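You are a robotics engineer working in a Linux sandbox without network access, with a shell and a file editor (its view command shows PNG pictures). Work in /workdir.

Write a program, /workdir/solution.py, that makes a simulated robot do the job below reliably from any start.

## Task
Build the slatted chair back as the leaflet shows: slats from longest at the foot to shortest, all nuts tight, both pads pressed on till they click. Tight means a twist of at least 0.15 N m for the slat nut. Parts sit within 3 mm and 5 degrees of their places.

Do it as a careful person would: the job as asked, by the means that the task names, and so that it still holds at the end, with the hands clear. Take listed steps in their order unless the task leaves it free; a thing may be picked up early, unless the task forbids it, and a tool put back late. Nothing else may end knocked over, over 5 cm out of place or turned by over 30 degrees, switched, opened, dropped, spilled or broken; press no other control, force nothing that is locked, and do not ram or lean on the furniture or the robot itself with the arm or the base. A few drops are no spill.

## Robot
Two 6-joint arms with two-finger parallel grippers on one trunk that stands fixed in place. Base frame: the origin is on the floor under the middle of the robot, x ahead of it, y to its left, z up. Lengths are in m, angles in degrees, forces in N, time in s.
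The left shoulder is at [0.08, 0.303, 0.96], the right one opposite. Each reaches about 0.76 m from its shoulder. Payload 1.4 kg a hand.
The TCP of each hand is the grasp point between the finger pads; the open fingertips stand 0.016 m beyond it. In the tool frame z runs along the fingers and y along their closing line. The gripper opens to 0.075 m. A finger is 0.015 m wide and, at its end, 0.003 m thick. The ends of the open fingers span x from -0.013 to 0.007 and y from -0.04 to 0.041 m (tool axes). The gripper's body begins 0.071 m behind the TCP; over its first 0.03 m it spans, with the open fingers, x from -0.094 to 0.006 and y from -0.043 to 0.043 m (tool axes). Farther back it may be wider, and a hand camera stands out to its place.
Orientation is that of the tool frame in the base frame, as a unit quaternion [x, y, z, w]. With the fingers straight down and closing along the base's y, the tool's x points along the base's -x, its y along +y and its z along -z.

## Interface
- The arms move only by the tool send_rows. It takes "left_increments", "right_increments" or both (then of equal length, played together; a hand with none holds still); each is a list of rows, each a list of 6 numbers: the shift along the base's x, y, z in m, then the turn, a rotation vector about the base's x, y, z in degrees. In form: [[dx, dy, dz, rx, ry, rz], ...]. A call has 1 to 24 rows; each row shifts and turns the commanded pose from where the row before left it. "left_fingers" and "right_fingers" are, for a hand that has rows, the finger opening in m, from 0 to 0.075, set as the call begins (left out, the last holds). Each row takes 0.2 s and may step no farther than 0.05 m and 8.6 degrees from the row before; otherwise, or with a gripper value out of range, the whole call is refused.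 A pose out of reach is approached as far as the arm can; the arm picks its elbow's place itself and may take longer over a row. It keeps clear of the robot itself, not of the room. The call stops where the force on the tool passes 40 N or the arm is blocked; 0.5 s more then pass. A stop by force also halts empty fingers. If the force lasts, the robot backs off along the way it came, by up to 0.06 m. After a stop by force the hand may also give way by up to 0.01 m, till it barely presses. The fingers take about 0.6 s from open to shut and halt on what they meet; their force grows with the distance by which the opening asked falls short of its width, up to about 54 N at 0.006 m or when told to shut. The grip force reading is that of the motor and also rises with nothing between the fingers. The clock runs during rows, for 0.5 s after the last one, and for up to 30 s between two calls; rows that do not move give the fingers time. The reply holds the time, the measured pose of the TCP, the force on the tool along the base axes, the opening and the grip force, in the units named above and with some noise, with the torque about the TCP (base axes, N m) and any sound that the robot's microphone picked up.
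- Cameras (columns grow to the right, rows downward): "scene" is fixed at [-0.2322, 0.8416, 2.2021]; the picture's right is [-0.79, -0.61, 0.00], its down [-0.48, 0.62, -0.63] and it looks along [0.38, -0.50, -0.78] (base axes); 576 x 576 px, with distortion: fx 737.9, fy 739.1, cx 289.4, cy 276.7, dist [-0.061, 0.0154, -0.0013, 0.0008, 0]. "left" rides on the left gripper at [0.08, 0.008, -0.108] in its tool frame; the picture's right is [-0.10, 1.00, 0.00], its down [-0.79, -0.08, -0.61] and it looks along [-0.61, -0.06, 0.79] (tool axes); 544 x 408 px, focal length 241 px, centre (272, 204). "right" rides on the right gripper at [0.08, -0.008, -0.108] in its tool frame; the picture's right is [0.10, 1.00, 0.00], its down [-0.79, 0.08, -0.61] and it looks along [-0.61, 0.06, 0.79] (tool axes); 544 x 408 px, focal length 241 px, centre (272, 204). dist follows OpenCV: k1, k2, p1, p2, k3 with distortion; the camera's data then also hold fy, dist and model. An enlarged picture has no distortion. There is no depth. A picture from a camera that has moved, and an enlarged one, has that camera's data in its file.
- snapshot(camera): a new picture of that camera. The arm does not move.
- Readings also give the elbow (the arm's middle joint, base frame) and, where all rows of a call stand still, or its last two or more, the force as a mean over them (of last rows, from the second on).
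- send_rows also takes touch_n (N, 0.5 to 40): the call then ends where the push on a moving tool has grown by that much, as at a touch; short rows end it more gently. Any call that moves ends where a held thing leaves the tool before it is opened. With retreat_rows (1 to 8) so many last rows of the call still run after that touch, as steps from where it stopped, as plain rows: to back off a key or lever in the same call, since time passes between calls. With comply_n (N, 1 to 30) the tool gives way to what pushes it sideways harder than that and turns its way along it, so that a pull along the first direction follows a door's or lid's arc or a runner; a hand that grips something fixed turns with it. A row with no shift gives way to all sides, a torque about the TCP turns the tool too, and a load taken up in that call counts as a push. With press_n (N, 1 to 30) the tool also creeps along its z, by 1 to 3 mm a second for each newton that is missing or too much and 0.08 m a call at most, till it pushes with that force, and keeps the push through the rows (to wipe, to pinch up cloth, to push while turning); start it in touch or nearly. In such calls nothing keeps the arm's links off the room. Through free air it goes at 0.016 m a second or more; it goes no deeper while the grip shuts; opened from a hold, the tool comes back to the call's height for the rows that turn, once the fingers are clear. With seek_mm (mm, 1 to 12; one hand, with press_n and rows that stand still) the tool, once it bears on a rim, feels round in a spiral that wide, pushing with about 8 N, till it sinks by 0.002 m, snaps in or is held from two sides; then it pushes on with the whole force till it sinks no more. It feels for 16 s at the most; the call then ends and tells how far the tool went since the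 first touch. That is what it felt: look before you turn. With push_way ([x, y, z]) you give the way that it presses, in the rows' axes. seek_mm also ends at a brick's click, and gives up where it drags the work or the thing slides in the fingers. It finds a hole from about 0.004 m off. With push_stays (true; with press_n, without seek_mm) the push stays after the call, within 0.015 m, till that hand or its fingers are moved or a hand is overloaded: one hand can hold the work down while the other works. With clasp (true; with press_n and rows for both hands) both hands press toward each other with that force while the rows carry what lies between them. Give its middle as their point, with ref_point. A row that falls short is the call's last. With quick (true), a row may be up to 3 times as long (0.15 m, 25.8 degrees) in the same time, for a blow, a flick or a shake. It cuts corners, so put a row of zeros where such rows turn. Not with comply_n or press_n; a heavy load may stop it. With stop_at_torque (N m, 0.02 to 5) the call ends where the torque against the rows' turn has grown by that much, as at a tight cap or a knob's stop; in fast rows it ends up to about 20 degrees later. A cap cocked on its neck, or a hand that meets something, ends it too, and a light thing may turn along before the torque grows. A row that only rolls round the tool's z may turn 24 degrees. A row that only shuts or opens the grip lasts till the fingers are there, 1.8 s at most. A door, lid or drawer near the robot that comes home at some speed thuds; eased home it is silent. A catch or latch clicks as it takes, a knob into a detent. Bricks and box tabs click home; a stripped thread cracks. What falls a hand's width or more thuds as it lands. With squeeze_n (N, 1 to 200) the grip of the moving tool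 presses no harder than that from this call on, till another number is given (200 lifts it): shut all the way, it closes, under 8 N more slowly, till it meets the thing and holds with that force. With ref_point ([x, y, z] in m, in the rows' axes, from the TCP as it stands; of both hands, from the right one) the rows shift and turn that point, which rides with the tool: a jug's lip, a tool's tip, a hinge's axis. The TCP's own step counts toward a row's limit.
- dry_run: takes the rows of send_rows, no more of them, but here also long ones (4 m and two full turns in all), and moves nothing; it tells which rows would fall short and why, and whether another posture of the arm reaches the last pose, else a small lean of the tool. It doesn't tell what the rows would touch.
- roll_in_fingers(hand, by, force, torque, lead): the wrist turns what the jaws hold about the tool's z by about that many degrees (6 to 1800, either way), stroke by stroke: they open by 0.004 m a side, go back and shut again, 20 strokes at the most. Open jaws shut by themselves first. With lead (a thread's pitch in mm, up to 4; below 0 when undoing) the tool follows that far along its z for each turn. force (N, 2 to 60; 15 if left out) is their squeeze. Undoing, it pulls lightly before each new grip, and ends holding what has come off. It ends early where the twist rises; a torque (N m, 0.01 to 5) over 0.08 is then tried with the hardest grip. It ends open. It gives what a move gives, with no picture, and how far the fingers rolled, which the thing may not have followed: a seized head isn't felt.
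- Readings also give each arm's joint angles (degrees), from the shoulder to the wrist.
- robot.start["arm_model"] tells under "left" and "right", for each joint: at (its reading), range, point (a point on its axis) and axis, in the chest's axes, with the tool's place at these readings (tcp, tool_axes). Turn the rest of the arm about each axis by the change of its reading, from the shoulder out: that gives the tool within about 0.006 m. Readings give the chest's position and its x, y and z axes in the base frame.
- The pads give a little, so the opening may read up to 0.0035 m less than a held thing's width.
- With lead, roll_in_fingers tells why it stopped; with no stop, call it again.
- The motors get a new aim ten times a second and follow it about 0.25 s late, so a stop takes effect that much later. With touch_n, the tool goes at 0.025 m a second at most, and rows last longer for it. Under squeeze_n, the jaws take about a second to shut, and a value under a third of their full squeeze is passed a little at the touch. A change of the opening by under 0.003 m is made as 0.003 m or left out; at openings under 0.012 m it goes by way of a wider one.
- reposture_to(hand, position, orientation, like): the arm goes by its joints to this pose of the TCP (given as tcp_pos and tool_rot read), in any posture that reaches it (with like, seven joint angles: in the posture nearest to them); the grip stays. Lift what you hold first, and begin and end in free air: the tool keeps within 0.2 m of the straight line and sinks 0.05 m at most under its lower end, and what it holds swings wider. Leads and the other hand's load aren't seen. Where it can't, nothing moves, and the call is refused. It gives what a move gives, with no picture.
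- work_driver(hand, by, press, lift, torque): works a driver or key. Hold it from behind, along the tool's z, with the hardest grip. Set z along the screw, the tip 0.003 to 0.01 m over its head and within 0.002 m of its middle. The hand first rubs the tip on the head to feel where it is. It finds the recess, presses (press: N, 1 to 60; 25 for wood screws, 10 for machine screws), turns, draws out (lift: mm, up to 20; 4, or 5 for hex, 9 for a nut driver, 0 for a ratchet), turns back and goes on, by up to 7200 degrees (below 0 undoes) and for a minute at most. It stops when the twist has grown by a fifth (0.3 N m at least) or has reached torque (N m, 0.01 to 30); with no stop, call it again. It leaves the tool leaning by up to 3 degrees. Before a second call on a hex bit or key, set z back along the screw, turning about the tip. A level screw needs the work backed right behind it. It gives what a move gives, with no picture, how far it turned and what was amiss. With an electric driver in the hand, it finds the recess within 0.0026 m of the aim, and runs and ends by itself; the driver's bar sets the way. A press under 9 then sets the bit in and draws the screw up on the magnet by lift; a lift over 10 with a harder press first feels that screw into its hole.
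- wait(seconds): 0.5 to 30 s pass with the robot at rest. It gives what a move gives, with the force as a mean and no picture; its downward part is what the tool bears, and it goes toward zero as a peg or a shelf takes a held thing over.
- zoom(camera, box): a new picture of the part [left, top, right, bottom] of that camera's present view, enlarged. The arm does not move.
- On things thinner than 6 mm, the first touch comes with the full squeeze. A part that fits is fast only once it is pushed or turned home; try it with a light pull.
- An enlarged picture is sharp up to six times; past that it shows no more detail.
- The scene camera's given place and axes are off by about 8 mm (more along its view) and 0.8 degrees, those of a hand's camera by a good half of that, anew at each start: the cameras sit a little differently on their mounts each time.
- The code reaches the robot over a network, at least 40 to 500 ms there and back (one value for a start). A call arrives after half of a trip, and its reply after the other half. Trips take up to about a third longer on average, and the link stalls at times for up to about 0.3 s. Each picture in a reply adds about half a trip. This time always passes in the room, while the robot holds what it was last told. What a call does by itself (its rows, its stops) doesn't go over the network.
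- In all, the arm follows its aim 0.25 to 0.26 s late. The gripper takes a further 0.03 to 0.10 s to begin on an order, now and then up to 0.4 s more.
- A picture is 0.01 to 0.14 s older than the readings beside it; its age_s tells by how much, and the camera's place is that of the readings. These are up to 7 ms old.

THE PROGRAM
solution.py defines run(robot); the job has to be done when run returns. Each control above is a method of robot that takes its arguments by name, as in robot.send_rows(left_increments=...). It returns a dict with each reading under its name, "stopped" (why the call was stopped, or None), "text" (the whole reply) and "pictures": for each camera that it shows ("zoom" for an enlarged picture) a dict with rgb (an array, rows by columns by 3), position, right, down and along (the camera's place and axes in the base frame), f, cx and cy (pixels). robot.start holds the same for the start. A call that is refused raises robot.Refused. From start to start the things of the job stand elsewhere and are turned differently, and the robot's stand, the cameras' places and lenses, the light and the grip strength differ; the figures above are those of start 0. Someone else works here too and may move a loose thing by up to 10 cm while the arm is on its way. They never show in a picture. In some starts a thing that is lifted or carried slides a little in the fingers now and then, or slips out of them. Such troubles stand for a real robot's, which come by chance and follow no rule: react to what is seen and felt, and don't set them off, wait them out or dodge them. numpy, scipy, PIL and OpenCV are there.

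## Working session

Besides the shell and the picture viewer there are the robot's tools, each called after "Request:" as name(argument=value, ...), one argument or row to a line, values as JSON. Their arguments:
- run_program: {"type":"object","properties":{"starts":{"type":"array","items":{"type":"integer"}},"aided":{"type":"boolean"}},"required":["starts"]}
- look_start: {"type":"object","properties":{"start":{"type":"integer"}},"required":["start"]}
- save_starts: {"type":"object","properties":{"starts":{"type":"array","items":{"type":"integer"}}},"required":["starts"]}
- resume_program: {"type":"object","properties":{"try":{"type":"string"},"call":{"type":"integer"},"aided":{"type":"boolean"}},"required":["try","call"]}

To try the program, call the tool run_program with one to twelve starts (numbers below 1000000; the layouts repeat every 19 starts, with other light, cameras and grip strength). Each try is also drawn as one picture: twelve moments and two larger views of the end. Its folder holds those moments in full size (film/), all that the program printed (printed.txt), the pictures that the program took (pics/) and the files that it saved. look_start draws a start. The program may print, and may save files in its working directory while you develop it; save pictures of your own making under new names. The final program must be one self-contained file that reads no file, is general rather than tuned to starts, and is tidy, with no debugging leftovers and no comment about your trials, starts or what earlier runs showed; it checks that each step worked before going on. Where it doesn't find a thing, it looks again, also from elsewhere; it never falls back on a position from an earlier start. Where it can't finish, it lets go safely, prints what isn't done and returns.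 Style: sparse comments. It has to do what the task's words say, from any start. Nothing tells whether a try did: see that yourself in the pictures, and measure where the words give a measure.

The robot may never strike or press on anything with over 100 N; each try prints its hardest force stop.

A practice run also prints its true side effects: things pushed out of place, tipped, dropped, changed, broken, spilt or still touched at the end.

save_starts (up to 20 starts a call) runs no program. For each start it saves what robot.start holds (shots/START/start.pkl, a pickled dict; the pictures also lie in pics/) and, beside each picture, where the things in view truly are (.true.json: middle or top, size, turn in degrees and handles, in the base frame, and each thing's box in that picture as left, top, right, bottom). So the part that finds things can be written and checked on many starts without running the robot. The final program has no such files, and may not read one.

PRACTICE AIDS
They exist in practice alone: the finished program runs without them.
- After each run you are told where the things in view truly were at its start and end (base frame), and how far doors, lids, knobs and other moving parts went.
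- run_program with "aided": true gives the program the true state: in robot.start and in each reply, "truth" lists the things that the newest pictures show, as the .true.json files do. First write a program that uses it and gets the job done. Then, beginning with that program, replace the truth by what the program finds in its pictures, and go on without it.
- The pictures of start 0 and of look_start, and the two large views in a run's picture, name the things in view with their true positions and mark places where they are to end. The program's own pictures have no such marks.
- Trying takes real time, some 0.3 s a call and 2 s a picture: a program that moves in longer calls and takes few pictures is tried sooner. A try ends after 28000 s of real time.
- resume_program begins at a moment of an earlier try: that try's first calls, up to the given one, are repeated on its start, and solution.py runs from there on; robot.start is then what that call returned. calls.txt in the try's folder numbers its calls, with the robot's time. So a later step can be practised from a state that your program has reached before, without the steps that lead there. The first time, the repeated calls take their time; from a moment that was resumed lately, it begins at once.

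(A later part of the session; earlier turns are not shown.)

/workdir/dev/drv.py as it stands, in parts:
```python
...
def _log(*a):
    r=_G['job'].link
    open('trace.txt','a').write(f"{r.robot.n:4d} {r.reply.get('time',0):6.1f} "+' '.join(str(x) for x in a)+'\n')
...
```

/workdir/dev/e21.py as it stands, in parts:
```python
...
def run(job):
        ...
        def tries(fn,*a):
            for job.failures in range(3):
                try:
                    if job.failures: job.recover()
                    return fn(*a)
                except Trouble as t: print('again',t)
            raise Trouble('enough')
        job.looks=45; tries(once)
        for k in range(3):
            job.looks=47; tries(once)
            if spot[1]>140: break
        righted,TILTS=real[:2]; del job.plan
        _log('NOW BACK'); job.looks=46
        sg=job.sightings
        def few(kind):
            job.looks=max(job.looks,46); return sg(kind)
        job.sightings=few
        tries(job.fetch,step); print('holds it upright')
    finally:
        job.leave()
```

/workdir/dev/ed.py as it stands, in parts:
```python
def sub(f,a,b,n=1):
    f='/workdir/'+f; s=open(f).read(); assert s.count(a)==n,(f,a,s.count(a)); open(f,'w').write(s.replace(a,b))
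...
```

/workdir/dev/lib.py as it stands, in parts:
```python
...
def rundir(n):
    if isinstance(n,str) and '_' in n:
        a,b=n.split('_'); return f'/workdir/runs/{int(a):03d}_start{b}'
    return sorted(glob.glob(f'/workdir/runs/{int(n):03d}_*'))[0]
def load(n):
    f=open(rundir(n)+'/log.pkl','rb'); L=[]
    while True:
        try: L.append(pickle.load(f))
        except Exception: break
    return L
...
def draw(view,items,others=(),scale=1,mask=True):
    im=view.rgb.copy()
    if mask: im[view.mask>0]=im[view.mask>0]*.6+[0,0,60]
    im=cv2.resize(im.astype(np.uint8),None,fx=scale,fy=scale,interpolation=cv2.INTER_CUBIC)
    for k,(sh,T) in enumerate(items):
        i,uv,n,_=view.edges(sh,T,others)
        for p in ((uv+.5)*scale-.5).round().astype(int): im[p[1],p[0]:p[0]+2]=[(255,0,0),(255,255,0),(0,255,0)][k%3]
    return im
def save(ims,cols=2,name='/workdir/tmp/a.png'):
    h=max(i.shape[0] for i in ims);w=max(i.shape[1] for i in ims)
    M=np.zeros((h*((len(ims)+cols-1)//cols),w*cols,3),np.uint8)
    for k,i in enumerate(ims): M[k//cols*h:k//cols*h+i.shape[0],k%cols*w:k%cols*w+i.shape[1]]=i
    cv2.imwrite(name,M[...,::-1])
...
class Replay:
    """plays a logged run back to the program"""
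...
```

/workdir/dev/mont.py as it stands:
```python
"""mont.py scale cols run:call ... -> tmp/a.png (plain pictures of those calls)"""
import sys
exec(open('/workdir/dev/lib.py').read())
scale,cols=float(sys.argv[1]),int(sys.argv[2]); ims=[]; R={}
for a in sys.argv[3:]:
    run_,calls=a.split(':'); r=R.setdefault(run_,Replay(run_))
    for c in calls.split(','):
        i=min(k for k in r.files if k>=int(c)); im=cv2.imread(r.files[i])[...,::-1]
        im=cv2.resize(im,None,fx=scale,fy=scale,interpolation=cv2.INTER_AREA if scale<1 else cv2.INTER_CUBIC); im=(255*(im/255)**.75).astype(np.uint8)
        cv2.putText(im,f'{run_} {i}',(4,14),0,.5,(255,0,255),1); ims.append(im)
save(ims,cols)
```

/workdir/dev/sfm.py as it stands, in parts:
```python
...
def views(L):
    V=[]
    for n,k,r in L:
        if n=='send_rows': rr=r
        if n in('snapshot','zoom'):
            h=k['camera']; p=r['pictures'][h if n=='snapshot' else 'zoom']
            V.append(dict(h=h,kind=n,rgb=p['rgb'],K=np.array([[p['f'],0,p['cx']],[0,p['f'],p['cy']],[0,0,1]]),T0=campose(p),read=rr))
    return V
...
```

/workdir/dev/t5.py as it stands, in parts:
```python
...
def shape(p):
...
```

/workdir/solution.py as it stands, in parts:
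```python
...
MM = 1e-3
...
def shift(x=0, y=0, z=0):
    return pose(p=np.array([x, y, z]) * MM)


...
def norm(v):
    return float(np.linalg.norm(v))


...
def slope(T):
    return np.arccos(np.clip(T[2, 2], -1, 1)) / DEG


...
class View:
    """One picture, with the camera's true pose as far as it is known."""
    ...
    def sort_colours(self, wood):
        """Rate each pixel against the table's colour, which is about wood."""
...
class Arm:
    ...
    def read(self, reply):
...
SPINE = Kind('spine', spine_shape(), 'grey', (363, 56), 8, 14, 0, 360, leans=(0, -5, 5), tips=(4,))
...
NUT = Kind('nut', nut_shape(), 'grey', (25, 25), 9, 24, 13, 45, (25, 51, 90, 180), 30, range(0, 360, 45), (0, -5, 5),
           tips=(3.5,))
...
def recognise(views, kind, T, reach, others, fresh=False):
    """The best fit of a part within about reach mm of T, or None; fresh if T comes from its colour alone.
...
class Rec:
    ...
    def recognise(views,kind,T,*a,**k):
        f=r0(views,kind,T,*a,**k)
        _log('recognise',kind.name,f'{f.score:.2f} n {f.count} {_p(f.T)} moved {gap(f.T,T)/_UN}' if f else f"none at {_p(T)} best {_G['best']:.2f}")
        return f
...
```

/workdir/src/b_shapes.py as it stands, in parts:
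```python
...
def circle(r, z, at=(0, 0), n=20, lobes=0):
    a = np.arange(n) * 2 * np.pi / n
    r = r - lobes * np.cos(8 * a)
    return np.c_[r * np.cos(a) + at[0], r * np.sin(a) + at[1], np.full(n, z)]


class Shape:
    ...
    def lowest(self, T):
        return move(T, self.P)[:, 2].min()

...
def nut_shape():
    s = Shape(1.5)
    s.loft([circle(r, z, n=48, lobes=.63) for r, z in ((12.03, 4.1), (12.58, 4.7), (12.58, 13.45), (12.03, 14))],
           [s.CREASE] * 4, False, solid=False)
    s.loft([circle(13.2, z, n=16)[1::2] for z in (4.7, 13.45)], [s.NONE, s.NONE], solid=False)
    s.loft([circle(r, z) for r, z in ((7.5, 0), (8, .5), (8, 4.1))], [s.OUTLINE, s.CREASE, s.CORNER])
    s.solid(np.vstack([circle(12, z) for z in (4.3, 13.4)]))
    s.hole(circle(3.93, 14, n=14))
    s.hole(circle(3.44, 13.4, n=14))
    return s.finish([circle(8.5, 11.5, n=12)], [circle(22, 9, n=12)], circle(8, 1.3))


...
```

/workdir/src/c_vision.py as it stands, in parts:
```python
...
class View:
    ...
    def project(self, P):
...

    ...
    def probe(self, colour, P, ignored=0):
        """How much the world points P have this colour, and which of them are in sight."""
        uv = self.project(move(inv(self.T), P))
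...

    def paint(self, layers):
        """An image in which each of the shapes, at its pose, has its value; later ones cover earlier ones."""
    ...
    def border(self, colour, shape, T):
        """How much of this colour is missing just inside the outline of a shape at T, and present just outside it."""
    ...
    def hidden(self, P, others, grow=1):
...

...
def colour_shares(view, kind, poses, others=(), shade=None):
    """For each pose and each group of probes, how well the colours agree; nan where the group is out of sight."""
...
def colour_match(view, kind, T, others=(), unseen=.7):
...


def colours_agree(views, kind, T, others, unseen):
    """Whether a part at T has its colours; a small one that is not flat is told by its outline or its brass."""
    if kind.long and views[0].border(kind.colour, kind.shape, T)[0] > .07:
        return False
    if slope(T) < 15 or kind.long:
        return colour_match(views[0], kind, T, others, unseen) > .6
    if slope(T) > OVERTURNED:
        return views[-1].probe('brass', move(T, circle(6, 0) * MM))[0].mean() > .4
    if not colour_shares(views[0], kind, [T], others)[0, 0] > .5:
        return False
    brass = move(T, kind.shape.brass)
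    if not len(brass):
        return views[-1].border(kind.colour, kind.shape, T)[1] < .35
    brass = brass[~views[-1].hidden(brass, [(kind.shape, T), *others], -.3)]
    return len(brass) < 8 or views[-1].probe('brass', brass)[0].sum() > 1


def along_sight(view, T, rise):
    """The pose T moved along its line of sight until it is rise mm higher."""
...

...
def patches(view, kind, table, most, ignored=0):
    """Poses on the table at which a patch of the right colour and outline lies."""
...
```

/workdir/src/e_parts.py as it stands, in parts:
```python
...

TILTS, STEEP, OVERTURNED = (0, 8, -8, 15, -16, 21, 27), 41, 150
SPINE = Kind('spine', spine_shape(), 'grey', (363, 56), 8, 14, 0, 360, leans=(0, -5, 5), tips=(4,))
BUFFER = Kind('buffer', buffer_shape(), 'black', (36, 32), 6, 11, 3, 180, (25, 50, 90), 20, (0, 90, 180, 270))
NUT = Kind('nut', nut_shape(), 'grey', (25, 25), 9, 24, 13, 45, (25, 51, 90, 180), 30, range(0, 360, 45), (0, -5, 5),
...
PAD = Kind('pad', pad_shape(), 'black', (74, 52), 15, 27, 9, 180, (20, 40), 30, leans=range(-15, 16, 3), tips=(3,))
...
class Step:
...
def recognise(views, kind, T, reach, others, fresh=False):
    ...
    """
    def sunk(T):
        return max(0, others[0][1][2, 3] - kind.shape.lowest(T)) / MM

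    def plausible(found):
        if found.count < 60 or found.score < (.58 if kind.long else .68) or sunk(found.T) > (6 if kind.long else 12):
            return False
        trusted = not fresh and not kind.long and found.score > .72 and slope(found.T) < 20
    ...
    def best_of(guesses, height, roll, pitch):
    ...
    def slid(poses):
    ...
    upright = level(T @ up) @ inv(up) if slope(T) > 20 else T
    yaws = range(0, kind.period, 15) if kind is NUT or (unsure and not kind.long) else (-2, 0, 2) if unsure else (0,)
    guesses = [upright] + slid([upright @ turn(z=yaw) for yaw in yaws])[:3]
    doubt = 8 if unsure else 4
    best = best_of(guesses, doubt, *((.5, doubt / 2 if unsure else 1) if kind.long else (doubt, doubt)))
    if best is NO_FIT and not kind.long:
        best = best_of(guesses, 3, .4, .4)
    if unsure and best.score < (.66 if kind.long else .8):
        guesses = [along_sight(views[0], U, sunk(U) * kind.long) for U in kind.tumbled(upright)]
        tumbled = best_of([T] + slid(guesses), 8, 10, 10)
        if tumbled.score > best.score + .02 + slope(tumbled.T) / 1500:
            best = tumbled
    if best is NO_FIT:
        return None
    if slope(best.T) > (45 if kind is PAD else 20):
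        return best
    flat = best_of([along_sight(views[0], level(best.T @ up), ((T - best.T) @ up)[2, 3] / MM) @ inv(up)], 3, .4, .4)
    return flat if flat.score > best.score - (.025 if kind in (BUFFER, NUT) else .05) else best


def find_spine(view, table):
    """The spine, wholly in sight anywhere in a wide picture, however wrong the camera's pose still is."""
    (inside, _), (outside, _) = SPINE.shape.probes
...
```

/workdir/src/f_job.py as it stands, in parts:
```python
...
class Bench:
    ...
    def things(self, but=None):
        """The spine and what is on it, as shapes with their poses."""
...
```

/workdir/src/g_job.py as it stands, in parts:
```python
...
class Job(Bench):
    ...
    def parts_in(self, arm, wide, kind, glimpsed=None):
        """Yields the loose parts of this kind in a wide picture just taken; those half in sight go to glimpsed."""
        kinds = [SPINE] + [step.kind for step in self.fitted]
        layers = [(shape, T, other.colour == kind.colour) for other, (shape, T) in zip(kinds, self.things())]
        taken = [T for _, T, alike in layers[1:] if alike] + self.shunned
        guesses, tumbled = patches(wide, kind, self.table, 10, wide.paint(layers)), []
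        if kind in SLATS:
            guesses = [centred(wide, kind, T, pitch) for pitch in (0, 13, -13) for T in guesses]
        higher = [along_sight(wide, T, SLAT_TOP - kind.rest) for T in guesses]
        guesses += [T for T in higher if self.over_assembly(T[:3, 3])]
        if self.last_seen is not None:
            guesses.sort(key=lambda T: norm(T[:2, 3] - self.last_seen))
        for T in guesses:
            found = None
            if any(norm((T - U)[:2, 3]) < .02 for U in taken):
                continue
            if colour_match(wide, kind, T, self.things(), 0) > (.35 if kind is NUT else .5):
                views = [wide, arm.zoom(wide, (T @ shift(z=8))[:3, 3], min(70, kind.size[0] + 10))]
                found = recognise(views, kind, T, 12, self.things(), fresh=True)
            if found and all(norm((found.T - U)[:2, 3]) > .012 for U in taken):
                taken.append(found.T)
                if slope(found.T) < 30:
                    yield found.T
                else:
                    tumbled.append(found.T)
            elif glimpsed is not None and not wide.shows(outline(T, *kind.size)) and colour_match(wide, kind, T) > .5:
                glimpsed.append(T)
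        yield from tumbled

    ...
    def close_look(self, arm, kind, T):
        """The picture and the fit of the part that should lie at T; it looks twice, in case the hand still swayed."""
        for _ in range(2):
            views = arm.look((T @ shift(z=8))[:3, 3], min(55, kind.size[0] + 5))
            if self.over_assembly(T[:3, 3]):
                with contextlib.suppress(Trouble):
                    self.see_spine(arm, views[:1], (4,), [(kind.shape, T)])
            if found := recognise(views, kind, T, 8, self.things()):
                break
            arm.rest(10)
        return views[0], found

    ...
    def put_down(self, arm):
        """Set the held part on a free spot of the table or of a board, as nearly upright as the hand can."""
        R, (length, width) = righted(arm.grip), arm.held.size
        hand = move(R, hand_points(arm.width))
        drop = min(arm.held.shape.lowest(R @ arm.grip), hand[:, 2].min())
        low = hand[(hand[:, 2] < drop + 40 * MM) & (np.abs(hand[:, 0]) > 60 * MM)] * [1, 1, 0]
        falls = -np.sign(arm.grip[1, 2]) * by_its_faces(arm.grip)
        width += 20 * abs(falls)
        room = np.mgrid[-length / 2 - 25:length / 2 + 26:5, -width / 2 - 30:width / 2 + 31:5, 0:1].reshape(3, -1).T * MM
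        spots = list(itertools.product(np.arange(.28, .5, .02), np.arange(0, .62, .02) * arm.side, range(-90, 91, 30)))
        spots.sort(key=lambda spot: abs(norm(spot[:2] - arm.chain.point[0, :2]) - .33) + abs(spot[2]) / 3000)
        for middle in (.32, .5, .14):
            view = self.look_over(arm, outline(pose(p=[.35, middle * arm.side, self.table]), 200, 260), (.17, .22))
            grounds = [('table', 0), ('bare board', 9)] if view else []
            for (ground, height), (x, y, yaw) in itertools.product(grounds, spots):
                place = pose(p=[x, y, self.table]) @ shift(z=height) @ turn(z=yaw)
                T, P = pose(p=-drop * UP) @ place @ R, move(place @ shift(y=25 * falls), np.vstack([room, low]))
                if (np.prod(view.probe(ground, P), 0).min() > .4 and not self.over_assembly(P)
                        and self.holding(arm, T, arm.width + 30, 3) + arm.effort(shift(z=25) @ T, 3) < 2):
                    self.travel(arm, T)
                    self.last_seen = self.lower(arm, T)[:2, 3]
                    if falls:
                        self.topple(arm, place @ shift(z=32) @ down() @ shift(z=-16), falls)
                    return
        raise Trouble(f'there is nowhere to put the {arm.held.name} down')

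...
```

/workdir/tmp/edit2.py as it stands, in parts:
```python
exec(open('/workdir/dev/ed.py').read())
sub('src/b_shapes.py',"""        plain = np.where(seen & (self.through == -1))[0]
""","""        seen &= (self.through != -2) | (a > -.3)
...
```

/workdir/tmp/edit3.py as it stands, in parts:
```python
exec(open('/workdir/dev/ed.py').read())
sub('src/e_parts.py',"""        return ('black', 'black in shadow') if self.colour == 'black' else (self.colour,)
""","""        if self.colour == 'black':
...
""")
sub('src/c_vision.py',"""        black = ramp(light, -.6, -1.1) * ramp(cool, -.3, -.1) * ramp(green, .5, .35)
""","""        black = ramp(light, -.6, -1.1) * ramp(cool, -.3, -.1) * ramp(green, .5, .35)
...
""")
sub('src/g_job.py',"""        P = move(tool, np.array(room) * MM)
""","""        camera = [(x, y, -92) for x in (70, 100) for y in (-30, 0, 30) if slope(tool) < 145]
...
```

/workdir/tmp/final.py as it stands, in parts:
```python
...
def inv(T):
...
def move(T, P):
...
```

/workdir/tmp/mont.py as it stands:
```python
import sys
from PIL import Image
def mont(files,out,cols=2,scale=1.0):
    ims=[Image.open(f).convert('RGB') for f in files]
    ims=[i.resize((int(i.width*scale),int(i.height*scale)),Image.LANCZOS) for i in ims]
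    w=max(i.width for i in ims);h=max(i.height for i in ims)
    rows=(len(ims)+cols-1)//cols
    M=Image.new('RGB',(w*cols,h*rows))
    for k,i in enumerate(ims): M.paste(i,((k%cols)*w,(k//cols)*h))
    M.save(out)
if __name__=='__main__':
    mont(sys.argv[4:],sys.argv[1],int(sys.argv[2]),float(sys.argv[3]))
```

```bash
cd /workdir; python3 dev/mont.py 0.6 4 51_103:88,94,99 51_88:95 51_91:119 51_93:86,100,112 50_88:94,117 50_91:126 50_103:108 | tail -3; cd dev; cat > t_side.py <<'E'
"""collects the recognise calls near the put-down nut"""
from lib import *
out=[]
for run in sys.argv[1:]:
    r=Replay(run); G={}; src=open(rundir(run)+'/solution.py').read(); cwd=os.getcwd(); os.chdir('/workdir/tmp'); open('trace.txt','w')
    exec(compile(src,'program.py','exec'),G); fn=G['recognise']; last=[None]
    puts=[(int(l.split()[0]),np.array([float(x) for x in l.split('[')[1].split(']')[0].split()])*MM) for l in open(rundir(run)+'/trace.txt') if ' PUT ' in l]
    def conv(v):
        u=View.__new__(View); u.__dict__.update({k:x for k,x in vars(v).items() if k!='colour'}); u.rgb=u.rgb.astype(np.uint8); u.smooth=None; return u
    def w(views,kind,T,reach,others,fresh=False):
        p=[q for n,q in puts if n<r.n]
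        if p and norm((T[:3,3]-p[-1])[:2])<.03:
            out.append(dict(run=run,n=r.n,views=[conv(v) for v in views],T=T,reach=reach,spine=others[0][1],fresh=fresh))
            return fn(views,kind,T,reach,others,fresh)
        return fn(views,kind,T,reach,others,fresh)
    G['recognise']=w
    try: G['run'](r)
    except End: pass
    os.chdir(cwd); print(run,r.n,len(out),flush=True)
pickle.dump(out,open('/workdir/tmp/side_%s.pkl'%sys.argv[1],'wb'))
E
(timeout 400 python3 t_side.py 51_103 51_88 2>&1 | tail -3 | cut -c1-200) & (timeout 400 python3 t_side.py 51_93 51_91 2>&1 | tail -3 | cut -c1-200); wait
```

```text
again no nut is to be seen within reach
FAILED Trouble('enough')
51_88 125 4
again no nut is to be seen within reach
FAILED Trouble('enough')
51_91 139 10
```

View /workdir/tmp/a.png

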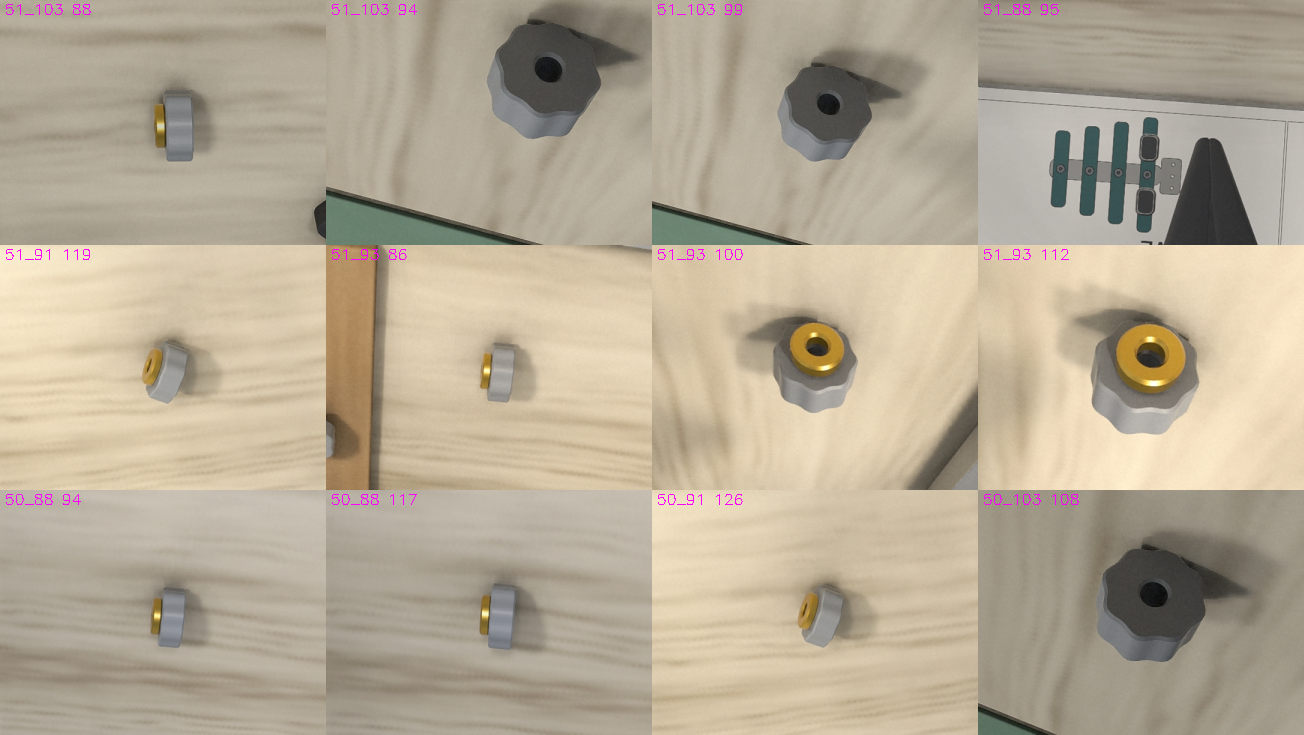

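```bash
cd /workdir/dev; cat > t_side2.py <<'E'
from lib import *
C=[c for f in ('51_103','51_93') for c in pickle.load(open(f'/workdir/tmp/side_{f}.pkl','rb'))]
agree=colours_agree
def dbg(views,kind,T,others,unseen):
    ok=agree(views,kind,T,others,unseen); log.append((round(slope(T)),ok)); return ok
colours_agree=dbg
part=int(sys.argv[1])
for c in C[part::2]:
    for v in c['views']:
        v.rgb=v.rgb.astype(np.float32); v.smooth=cv2.GaussianBlur(np.sqrt(v.rgb+4),(0,0),.8); v.sort_colours(v.wood)
    log=[]; t=time.time()
    f=recognise(c['views'],NUT,c['T'],c['reach'],[(SPINE.shape,c['spine'])],c['fresh'])
    print(c['run'],c['n'],c['fresh'],f and (round(f.score,2),f.count,(f.T@shift(z=9))[:3,3]/MM-[0,0,c['spine'][2,3]/MM],round(slope(f.T))),log[:8],round(time.time()-t,1),flush=True)
E
(python3 t_side2.py 0 > ../tmp/s0.txt 2>&1 & python3 t_side2.py 1 > ../tmp/s1.txt 2>&1; wait); sort ../tmp/s0.txt ../tmp/s1.txt | cut -c1-220
cat > t_side3.py <<'E'
from lib import *
r=Replay('51_88',94); G={}
src=open(rundir('51_88')+'/solution.py').read()
cwd=os.getcwd(); os.chdir('/workdir/tmp'); open('trace.txt','w'); exec(compile(src,'program.py','exec'),G)
fn=G['patches']; keep=[]
def w(v,*a): keep.append((v,a)); return fn(v,*a)
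G['patches']=w
try: G['run'](r)
except End as e: print(r.n,e)
v,a=keep[-1]
print([T[:2,3]/MM for T in fn(v,*a)])
u=View.__new__(View); u.__dict__.update(vars(v)); pickle.dump((u,a[1:]),open('/workdir/tmp/v88.pkl','wb'))
save([v.rgb.astype(np.uint8),np.dstack([v.colour['grey or brass']*255]*3).astype(np.uint8)])
E
python3 t_side3.py 2>&1 | tail -2 | cut -c1-400
```

```text
51_103 88 True (np.float64(0.82), 236, array([ 320.29, -515.39,   27.51]), 87) [] 3.8
51_103 94 False None [] 3.2
51_103 97 False None [] 3.7
51_103 99 True None [] 3.5
51_91 119 True None [] 3.6
51_91 92 True (np.float64(0.81), 320, array([ 326.09, -263.11,    7.98]), 0) [] 0.2
51_91 97 False (np.float64(0.79), 326, array([ 326.79, -264.64,    9.31]), 0) [] 0.2
51_93 100 True (np.float64(0.74), 288, array([ 439.88, -187.  ,    9.45]), 87) [] 4.1
51_93 112 False None [] 3.6
51_93 115 False None [] 3.7
51_93 117 True None [] 4.2
51_93 86 True (np.float64(0.8), 236, array([ 428.04, -186.18,   24.13]), 86) [] 3.4
51_93 95 False None [] 3.6
51_93 98 False None [] 3.5
94 log ends
[array([ 438., -440.]), array([ 438., -376.]), array([ 440., -310.]), array([606., 510.]), array([626., 510.]), array([ 410., -136.]), array([652., 508.]), array([ 574., -156.]), array([ 600., -630.])]
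```

View /workdir/tmp/a.png

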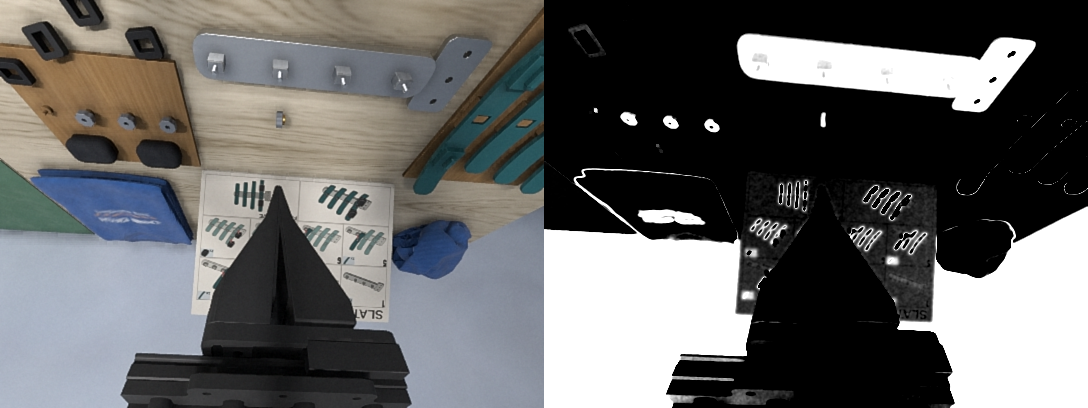

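```bash
cd /workdir/dev; cat > t_side4.py <<'E'
from lib import *
import lib
C=[c for f in ('51_103','51_93') for c in pickle.load(open(f'/workdir/tmp/side_{f}.pkl','rb'))]
F=lib.fit; fits=[]
def dbg(*a):
    f=F(*a); fits.append(f); return f
lib.fit=dbg; ims=[]
for c in C:
    if (c['run'],c['n']) not in (('51_91',119),('51_103',99),('51_103',88),('51_93',112),('51_93',117),('51_93',86)): continue
    for v in c['views']:
        v.rgb=v.rgb.astype(np.float32); v.smooth=cv2.GaussianBlur(np.sqrt(v.rgb+4),(0,0),.8); v.sort_colours(v.wood)
    fits.clear()
    recognise(c['views'],NUT,c['T'],c['reach'],[(SPINE.shape,c['spine'])],c['fresh'])
    fits.sort(key=lambda f:-f.score); f=fits[0]; v=c['views'][-1]
    inside=v.paint([(NUT.shape,f.T,1)])>0
    print(c['run'],c['n'],[(round(float(g.score),2),round(slope(g.T)),round(((g.T@shift(z=9))[2,3]-c['spine'][2,3])/MM)) for g in fits[:5]],colour_shares(c['views'][0],NUT,[f.T]),[round(float(v.colour[k][inside].mean()),2) for k in ('grey','grey or brass','black','table','board','brass')])
    im=draw(v,[(NUT.shape,f.T)],scale=2,mask=False); u=(v.project(move(inv(v.T),(f.T@shift(z=8))[:3,3]))*2).astype(int)
    ims.append(np.pad(im,((200,200),(200,200),(0,0)))[u[1]:u[1]+400,u[0]:u[0]+400])
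save(ims,3)
E
python3 t_side4.py 2>&1 | cut -c1-260
```

```text
51_103 88 [(0.82, 87, 28), (0.82, 87, 26), (0.82, 87, 26), (0.82, 87, 27), (0.73, 91, 29)] [[0.95 0.82]] [0.66, 0.83, 0.02, 0.24, 0.19, 0.15]
51_103 99 [(0.81, 92, 15), (0.8, 92, 15), (0.8, 92, 15), (0.8, 92, 15), (0.8, 92, 15)] [[0.05 1.15]] [0.26, 0.26, 0.68, 0.69, 0.0, 0.0]
51_93 86 [(0.8, 86, 24), (0.79, 86, 24), (0.79, 86, 25), (0.79, 85, 26), (0.73, 93, 24)] [[0.79 0.84]] [0.64, 0.79, 0.01, 0.28, 0.2, 0.14]
51_93 112 [(0.75, 86, 11), (0.73, 87, 11), (0.68, 93, 11), (0.63, 44, 12), (0.62, 41, 12)] [[0.45 1.15]] [0.3, 0.67, 0.21, 0.33, 0.39, 0.35]
51_93 117 [(0.74, 86, 11), (0.67, 94, 10), (0.63, 35, 13), (0.62, 64, 13), (0.61, 65, 13)] [[0.45 1.15]] [0.3, 0.67, 0.21, 0.33, 0.4, 0.35]
51_91 119 [(0.67, 79, 38), (0.66, 77, 38), (0.65, 77, 41), (0.65, 77, 41), (0.64, 77, 40)] [[0.78 0.87]] [0.6, 0.77, 0.05, 0.26, 0.2, 0.16]
```

View /workdir/tmp/a.png

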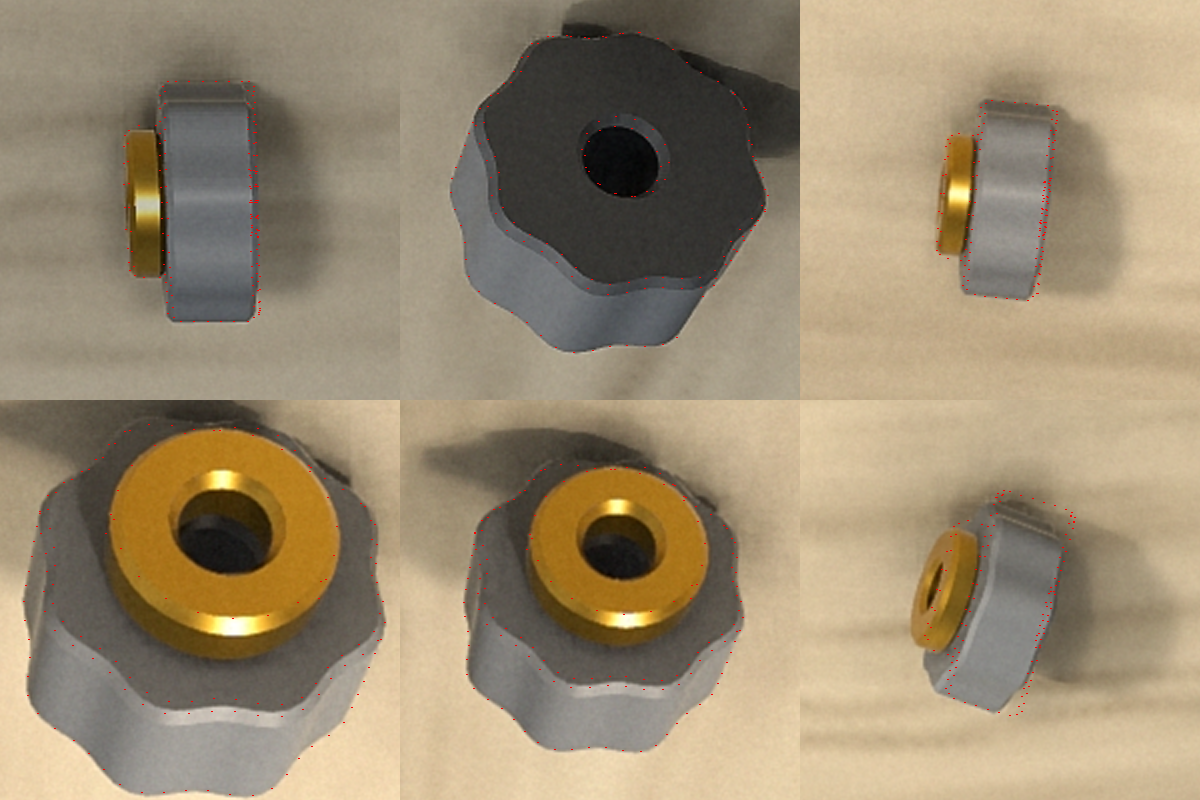

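```bash
cd /workdir; cat > tmp/edit4.py <<'E'
exec(open('/workdir/dev/ed.py').read())
sub('src/c_vision.py',"""    if slope(T) > OVERTURNED:
        return views[-1].probe('brass', move(T, circle(6, 0) * MM))[0].mean() > .4
    if not colour_shares(views[0], kind, [T], others)[0, 0] > .5:
        return False
    brass = move(T, kind.shape.brass)
    if not len(brass):
        return views[-1].border(kind.colour, kind.shape, T)[1] < .35
    brass = brass[~views[-1].hidden(brass, [(kind.shape, T), *others], -.3)]
    return len(brass) < 8 or views[-1].probe('brass', brass)[0].sum() > 1
""","""    close, brass = views[-1], move(T, kind.shape.brass)
    if not len(brass):
        filled = colour_shares(views[0], kind, [T], others)[0, 0] > .5
        return filled and close.border(kind.colour, kind.shape, T)[1] < .35
    inside = close.paint([(kind.shape, T, 1)]) > close.mask
    lit, shaded = close.colour['grey or brass'][inside], close.colour['black'][inside]
    if lit.sum() <= .18 * len(lit) or np.maximum(lit, shaded).sum() <= .6 * len(lit):
        return False
    brass = brass[~close.hidden(brass, [(kind.shape, T), *others], -.3)]
    return len(brass) < 8 or close.probe('brass', brass)[0].sum() > 1
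""")
sub('src/b_shapes.py',"[circle(22, 9, n=12)], circle(8, 1.3))","[circle(22, 9, n=12)], np.r_[circle(8, 1.3), circle(6, 0)])")
sub('src/e_parts.py',"""        guesses = [along_sight(views[0], U, sunk(U) * kind.long) for U in kind.tumbled(upright)]
        tumbled = best_of([T] + slid(guesses), 8, 10, 10)
""","""        guesses = [along_sight(views[0], U, sunk(U) * kind.long - lower)
                   for U in kind.tumbled(upright) for lower in ((0, 10) if kind is NUT else (0,))]
        tumbled = best_of([T] + slid(guesses)[:72], 8, 10, 10)
""")
sub('src/g_job.py',"> (.35 if kind is NUT else .5):","> (.15 if kind is NUT else .5):")
sub('src/g_job.py',"recognise(views, kind, T, 8, self.things()):","recognise(views, kind, T, 8 if slope(T) < 30 else 14, self.things()):")
E
python3 tmp/edit4.py; cd dev; sed -i "s/c\['T'\],c\['reach'\]/c['T'],14 if slope(c['T'])>30 else c['reach']/" t_side2.py
(python3 t_side2.py 0 > ../tmp/s0.txt 2>&1 & python3 t_side2.py 1 > ../tmp/s1.txt 2>&1; wait); sort ../tmp/s0.txt ../tmp/s1.txt | cut -c1-220
python3 - <<'E'
from lib import *
v,a=pickle.load(open('/workdir/tmp/v88.pkl','rb'))
print([(T[:2,3]/MM,round(float(colour_match(v,NUT,T,(),0)),2)) for T in patches(v,NUT,*a)])
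E
ls -la ../reg | head -30
```

```text
51_103 88 True (np.float64(0.82), 236, array([ 321.54, -515.31,   26.65]), 87) [] 4.7
51_103 94 False (np.float64(0.81), 308, array([ 329.71, -512.22,   15.11]), 91) [] 4.6
51_103 97 False (np.float64(0.82), 304, array([ 329.69, -512.14,   15.21]), 91) [] 5.0
51_103 99 True (np.float64(0.81), 304, array([ 329.57, -512.09,   15.35]), 92) [] 4.8
51_91 119 True None [] 4.6
51_91 92 True (np.float64(0.81), 320, array([ 326.09, -263.11,    7.98]), 0) [] 0.2
51_91 97 False (np.float64(0.79), 326, array([ 326.79, -264.64,    9.31]), 0) [] 0.2
51_93 100 True (np.float64(0.74), 288, array([ 439.88, -186.98,    9.43]), 87) [] 5.0
51_93 112 False (np.float64(0.75), 294, array([ 439.38, -186.84,   10.81]), 86) [] 5.3
51_93 115 False (np.float64(0.75), 294, array([ 439.37, -186.68,   10.79]), 86) [] 5.2
51_93 117 True (np.float64(0.74), 292, array([ 439.2 , -186.55,   10.6 ]), 86) [] 4.9
51_93 86 True (np.float64(0.8), 236, array([ 428.16, -186.14,   23.44]), 86) [] 4.5
51_93 95 False (np.float64(0.74), 288, array([ 439.83, -187.14,    9.51]), 87) [] 4.8
51_93 98 False (np.float64(0.73), 288, array([ 439.94, -187.07,    9.54]), 87) [] 5.2
[(array([ 438., -440.]), 1.0), (array([ 438., -376.]), 1.0), (array([ 440., -310.]), 1.0), (array([606., 510.]), 0.77), (array([626., 510.]), 0.59), (array([ 410., -136.]), 0.34), (array([652., 508.]), 0.53), (array([ 574., -156.]), 0.41), (array([ 600., -630.]), 0.33)]
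total 4512
drwxr-xr-x  2 agent agent   4096 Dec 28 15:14 .
drwxr-xr-x 19 agent agent   4096 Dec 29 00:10 ..
-rw-r--r--  1 agent agent 425285 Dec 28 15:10 40_38.pkl
-rw-r--r--  1 agent agent 456998 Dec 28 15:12 40_41.pkl
-rw-r--r--  1 agent agent 111806 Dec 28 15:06 40_42.pkl
-rw-r--r--  1 agent agent 415702 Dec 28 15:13 40_44.pkl
-rw-r--r--  1 agent agent 436166 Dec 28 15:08 40_47.pkl
-rw-r--r--  1 agent agent 468743 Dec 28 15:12 40_48.pkl
-rw-r--r--  1 agent agent 171762 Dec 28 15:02 40_49.pkl
-rw-r--r--  1 agent agent 423043 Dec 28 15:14 40_50.pkl
-rw-r--r--  1 agent agent 163558 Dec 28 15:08 40_51.pkl
-rw-r--r--  1 agent agent 424121 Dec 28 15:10 40_52.pkl
-rw-r--r--  1 agent agent 412710 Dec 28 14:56 40_53.pkl
-rw-r--r--  1 agent agent 682461 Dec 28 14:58 40_55.pkl
```

```bash
cd /workdir; cat > tmp/edit5.py <<'E'
exec(open('/workdir/dev/ed.py').read())
sub('src/e_parts.py',"""    def sunk(T):
        return max(0, others[0][1][2, 3] - kind.shape.lowest(T)) / MM

    def plausible(found):
        if found.count < 60 or found.score < (.58 if kind.long else .68) or sunk(found.T) > (6 if kind.long else 12):
""","""    def sunk(T):
        return (others[0][1][2, 3] - kind.shape.lowest(T)) / MM

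    def plausible(found):
        if found.count < 60 or found.score < (.58 if kind.long else .68) or sunk(found.T) > (6 if kind.long else 12):
""")
sub('src/e_parts.py',"along_sight(views[0], U, sunk(U) * kind.long - lower)","along_sight(views[0], U, max(0, sunk(U)) * kind.long - lower)")
sub('src/e_parts.py',"""    if slope(best.T) > (45 if kind is PAD else 20):
        return best
""","""    if slope(best.T) > (45 if kind is PAD else 20):
        # Seen from its side a nut tells little about its distance, but it has to lie on what is around it.
        around = (best.T @ up)[:3, 3] + circle(26, 0) * MM
        for ground, height in GROUNDS if kind is NUT else ():
            if views[0].probe(ground, around)[0].mean() > .7 and sunk(best.T) < -height - 4:
                best.T = along_sight(views[0], best.T, sunk(best.T) + height + 2)
        return best
""")
sub('src/e_parts.py',"TILTS, STEEP, OVERTURNED = (0, 8, -8, 15, -16, 21, 27), 41, 150\n","TILTS, STEEP, OVERTURNED = (0, 8, -8, 15, -16, 21, 27), 41, 150\nGROUNDS = ('table', 0), ('bare board', 9)\n")
sub('src/g_job.py',"""            grounds = [('table', 0), ('bare board', 9)] if view else []
            for (ground, height), (x, y, yaw) in itertools.product(grounds, spots):
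""","""            for (ground, height), (x, y, yaw) in itertools.product(GROUNDS, spots) if view else ():
""")
E
python3 tmp/edit5.py; cd dev; (python3 t_side2.py 0 > ../tmp/s0.txt 2>&1 & python3 t_side2.py 1 > ../tmp/s1.txt 2>&1; wait); sort ../tmp/s0.txt ../tmp/s1.txt | cut -c1-220 | grep "103 88\|93 86\|103 99\|119"; cd ..; python3 - <<'E'
s=open('dev/e21.py').read()
s=s.replace('job.looks=47; tries(once)','job.looks=44; tries(once)').replace('max(job.looks,46)','max(job.looks,44)').replace("_log('NOW BACK'); job.looks=46","_log('NOW BACK'); job.looks=44")
open('dev/e21.py','w').write(s)
E
python3 dev/build.py dev/e21.py; cd dev; (KIND=nut timeout 500 python3 t_reg.py 40_38 40_41 40_44 40_47 40_48 40_55 > ../tmp/reg_nut.txt 2>&1 &) ; (KIND=buffer timeout 500 python3 t_reg.py 40_38 40_41 40_44 40_55 > ../tmp/reg_buf.txt 2>&1 &)
```

```text
51_103 88 True (np.float64(0.82), 236, array([ 331.7 , -514.9 ,   14.77]), 87) [] 4.8
51_103 99 True (np.float64(0.81), 304, array([ 329.57, -512.09,   15.35]), 92) [] 4.9
51_91 119 True None [] 4.5
51_93 86 True (np.float64(0.8), 236, array([ 435.04, -185.53,   15.08]), 86) [] 4.5
```

Request:
run_program(
  starts=[103,88,91,93],
  aided=true,
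)

```text
start 103: the program ran to its end; ended at 478 s after 185 calls; force stops 0; side effects: none; picture: runs/052_start103/film.png
truly, at the start (base frame, m): backrest spine middle [0.466, -0.001, 0.764], turned -90.0 degrees; rubber buffer middle [0.384, -0.369, 0.746], turned -140.0 degrees; extra long slat middle [0.466, 0.234, 0.778], turned -90.0 degrees; rubber buffer middle [0.387, -0.224, 0.746], turned -52.0 degrees; long slat middle [0.466, 0.444, 0.774], turned -90.0 degrees; rubber buffer middle [0.367, -0.302, 0.746], turned 42.0 degrees; medium slat middle [0.466, 0.374, 0.772], turned -90.0 degrees; rubber buffer middle [0.405, -0.436, 0.746], turned 47.0 degrees; short slat middle [0.466, 0.304, 0.769], turned -90.0 degrees; slat nut middle [0.529, -0.24, 0.762], turned -90.0 degrees; slat nut middle [0.529, -0.304, 0.762], turned -90.0 degrees; slat nut middle [0.529, -0.368, 0.762], turned -90.0 degrees; slat nut middle [0.529, -0.432, 0.762], turned -90.0 degrees; lumbar pad middle [0.603, -0.276, 0.763], turned 0.0 degrees; lumbar pad middle [0.603, -0.396, 0.763], turned 0.0 degrees; slat board middle [0.466, 0.339, 0.753], turned -90.0 degrees
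truly, at the end (base frame, m): backrest spine middle [0.351, 0.001, 0.764], turned -90.0 degrees; rubber buffer middle [0.384, -0.369, 0.746], turned -140.0 degrees; extra long slat middle [0.466, 0.234, 0.778], turned -90.0 degrees; rubber buffer middle [0.387, -0.224, 0.746], turned -52.0 degrees; long slat middle [0.466, 0.444, 0.774], turned -90.0 degrees; rubber buffer middle [0.367, -0.302, 0.746], turned 42.0 degrees; medium slat middle [0.466, 0.374, 0.772], turned -90.0 degrees; rubber buffer middle [0.405, -0.436, 0.746], turned 47.0 degrees; short slat middle [0.466, 0.304, 0.769], turned -90.0 degrees; slat nut middle [0.529, -0.24, 0.762], turned -90.0 degrees; slat nut middle [0.529, -0.304, 0.762], turned -90.0 degrees; slat nut middle [0.529, -0.368, 0.762], turned -90.0 degrees; slat nut middle [0.334, -0.506, 0.747], turned 44.0 degrees; lumbar pad middle [0.603, -0.276, 0.763], turned 0.0 degrees; lumbar pad middle [0.603, -0.396, 0.763], turned 0.0 degrees; slat board middle [0.466, 0.339, 0.753], turned -90.0 degrees
holds it upright

start 88: the program ran to its end; ended at 440 s after 166 calls; force stops 0; side effects: none; picture: runs/052_start88/film.png
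truly, at the start (base frame, m): backrest spine middle [0.395, -0.072, 0.764], turned -90.0 degrees; rubber buffer middle [0.312, -0.371, 0.746], turned 12.0 degrees; extra long slat middle [0.395, 0.163, 0.778], turned -90.0 degrees; rubber buffer middle [0.346, -0.312, 0.746], turned 100.0 degrees; long slat middle [0.395, 0.373, 0.774], turned -90.0 degrees; rubber buffer middle [0.352, -0.433, 0.752], turned 17.0 degrees; medium slat middle [0.395, 0.303, 0.772], turned -90.0 degrees; rubber buffer middle [0.395, -0.503, 0.755], turned -90.0 degrees; short slat middle [0.395, 0.233, 0.769], turned -90.0 degrees; slat nut middle [0.458, -0.311, 0.762], turned -90.0 degrees; slat nut middle [0.458, -0.375, 0.762], turned -90.0 degrees; slat nut middle [0.458, -0.439, 0.762], turned -90.0 degrees; slat nut middle [0.458, -0.503, 0.762], turned -90.0 degrees; lumbar pad middle [0.532, -0.347, 0.763], turned 0.0 degrees; lumbar pad middle [0.532, -0.467, 0.763], turned 0.0 degrees; slat board middle [0.395, 0.268, 0.753], turned -90.0 degrees
truly, at the end (base frame, m): 
holds it upright

start 91: the program ran to its end; ended at 472 s after 194 calls; force stops 0; side effects: none; picture: runs/052_start91/film.png
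truly, at the start (base frame, m): backrest spine middle [0.394, -0.003, 0.764], turned -91.0 degrees; rubber buffer middle [0.304, -0.24, 0.746], turned 46.0 degrees; extra long slat middle [0.395, 0.234, 0.778], turned -90.0 degrees; rubber buffer middle [0.362, -0.318, 0.754], turned 87.0 degrees; long slat middle [0.395, 0.444, 0.774], turned -90.0 degrees; rubber buffer middle [0.305, -0.377, 0.746], turned -165.0 degrees; medium slat middle [0.395, 0.374, 0.772], turned -90.0 degrees; rubber buffer middle [0.339, -0.435, 0.746], turned 100.0 degrees; short slat middle [0.395, 0.304, 0.769], turned -90.0 degrees; slat nut middle [0.458, -0.24, 0.762], turned -90.0 degrees; slat nut middle [0.458, -0.304, 0.762], turned -90.0 degrees; slat nut middle [0.458, -0.368, 0.762], turned -90.0 degrees; slat nut middle [0.438, -0.468, 0.751], turned 125.0 degrees; lumbar pad middle [0.532, -0.276, 0.763], turned 0.0 degrees; lumbar pad middle [0.532, -0.396, 0.763], turned 0.0 degrees; slat board middle [0.395, 0.339, 0.753], turned -90.0 degrees
truly, at the end (base frame, m): backrest spine middle [0.339, -0.005, 0.764], turned -91.0 degrees; rubber buffer middle [0.304, -0.24, 0.746], turned 46.0 degrees; extra long slat middle [0.395, 0.234, 0.778], turned -90.0 degrees; rubber buffer middle [0.362, -0.318, 0.754], turned 87.0 degrees; long slat middle [0.395, 0.444, 0.774], turned -90.0 degrees; rubber buffer middle [0.305, -0.377, 0.746], turned -165.0 degrees; medium slat middle [0.395, 0.374, 0.772], turned -90.0 degrees; rubber buffer middle [0.339, -0.435, 0.746], turned 100.0 degrees; short slat middle [0.395, 0.304, 0.769], turned -90.0 degrees; slat nut middle [0.458, -0.24, 0.762], turned -90.0 degrees; slat nut middle [0.458, -0.304, 0.762], turned -90.0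 degrees; slat nut middle [0.316, -0.509, 0.747], turned 179.0 degrees; slat nut middle [0.438, -0.468, 0.751], turned 125.0 degrees; lumbar pad middle [0.532, -0.276, 0.763], turned 0.0 degrees; lumbar pad middle [0.532, -0.396, 0.763], turned 0.0 degrees; slat board middle [0.395, 0.339, 0.753], turned -90.0 degrees
holds it upright

start 93: the program ran to its end; ended at 420 s after 164 calls; force stops 0; side effects: none; picture: runs/052_start93/film.png
truly, at the start (base frame, m): backrest spine middle [0.431, -0.037, 0.764], turned -90.0 degrees; rubber buffer middle [0.383, -0.37, 0.751], turned -39.0 degrees; extra long slat middle [0.431, 0.198, 0.778], turned -90.0 degrees; rubber buffer middle [0.373, -0.286, 0.746], turned -142.0 degrees; long slat middle [0.431, 0.408, 0.774], turned -90.0 degrees; rubber buffer middle [0.352, -0.438, 0.746], turned 54.0 degrees; medium slat middle [0.431, 0.338, 0.772], turned -90.0 degrees; rubber buffer middle [0.431, -0.467, 0.755], turned -90.0 degrees; short slat middle [0.431, 0.268, 0.769], turned -90.0 degrees; slat nut middle [0.494, -0.275, 0.762], turned -90.0 degrees; slat nut middle [0.494, -0.339, 0.762], turned -90.0 degrees; slat nut middle [0.494, -0.403, 0.762], turned -90.0 degrees; slat nut middle [0.494, -0.467, 0.762], turned -90.0 degrees; lumbar pad middle [0.568, -0.311, 0.763], turned 0.0 degrees; lumbar pad middle [0.568, -0.431, 0.763], turned 0.0 degrees; slat board middle [0.431, 0.303, 0.753], turned -90.0 degrees
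truly, at the end (base frame, m): backrest spine middle [0.347, -0.035, 0.764], turned -91.0 degrees; rubber buffer middle [0.383, -0.37, 0.751], turned -39.0 degrees; extra long slat middle [0.431, 0.198, 0.778], turned -90.0 degrees; rubber buffer middle [0.373, -0.286, 0.746], turned -142.0 degrees; long slat middle [0.431, 0.408, 0.774], turned -90.0 degrees; rubber buffer middle [0.352, -0.438, 0.746], turned 54.0 degrees; medium slat middle [0.431, 0.338, 0.772], turned -90.0 degrees; rubber buffer middle [0.43, -0.467, 0.755], turned -90.0 degrees; short slat middle [0.431, 0.268, 0.769], turned -90.0 degrees; slat nut middle [0.494, -0.275, 0.762], turned -90.0 degrees; slat nut middle [0.493, -0.339, 0.762], turned -90.0 degrees; slat nut middle [0.493, -0.403, 0.762], turned -90.0 degrees; slat nut middle [0.457, -0.194, 0.747], turned 4.0 degrees; lumbar pad middle [0.567, -0.311, 0.763], turned 0.0 degrees; lumbar pad middle [0.567, -0.431, 0.763], turned 0.0 degrees; slat board middle [0.431, 0.303, 0.753], turned -90.0 degrees
again no nut is to be seen within reach
again no nut is to be seen within reach
again no nut is to be seen within reach
FAILED Trouble('enough')
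```

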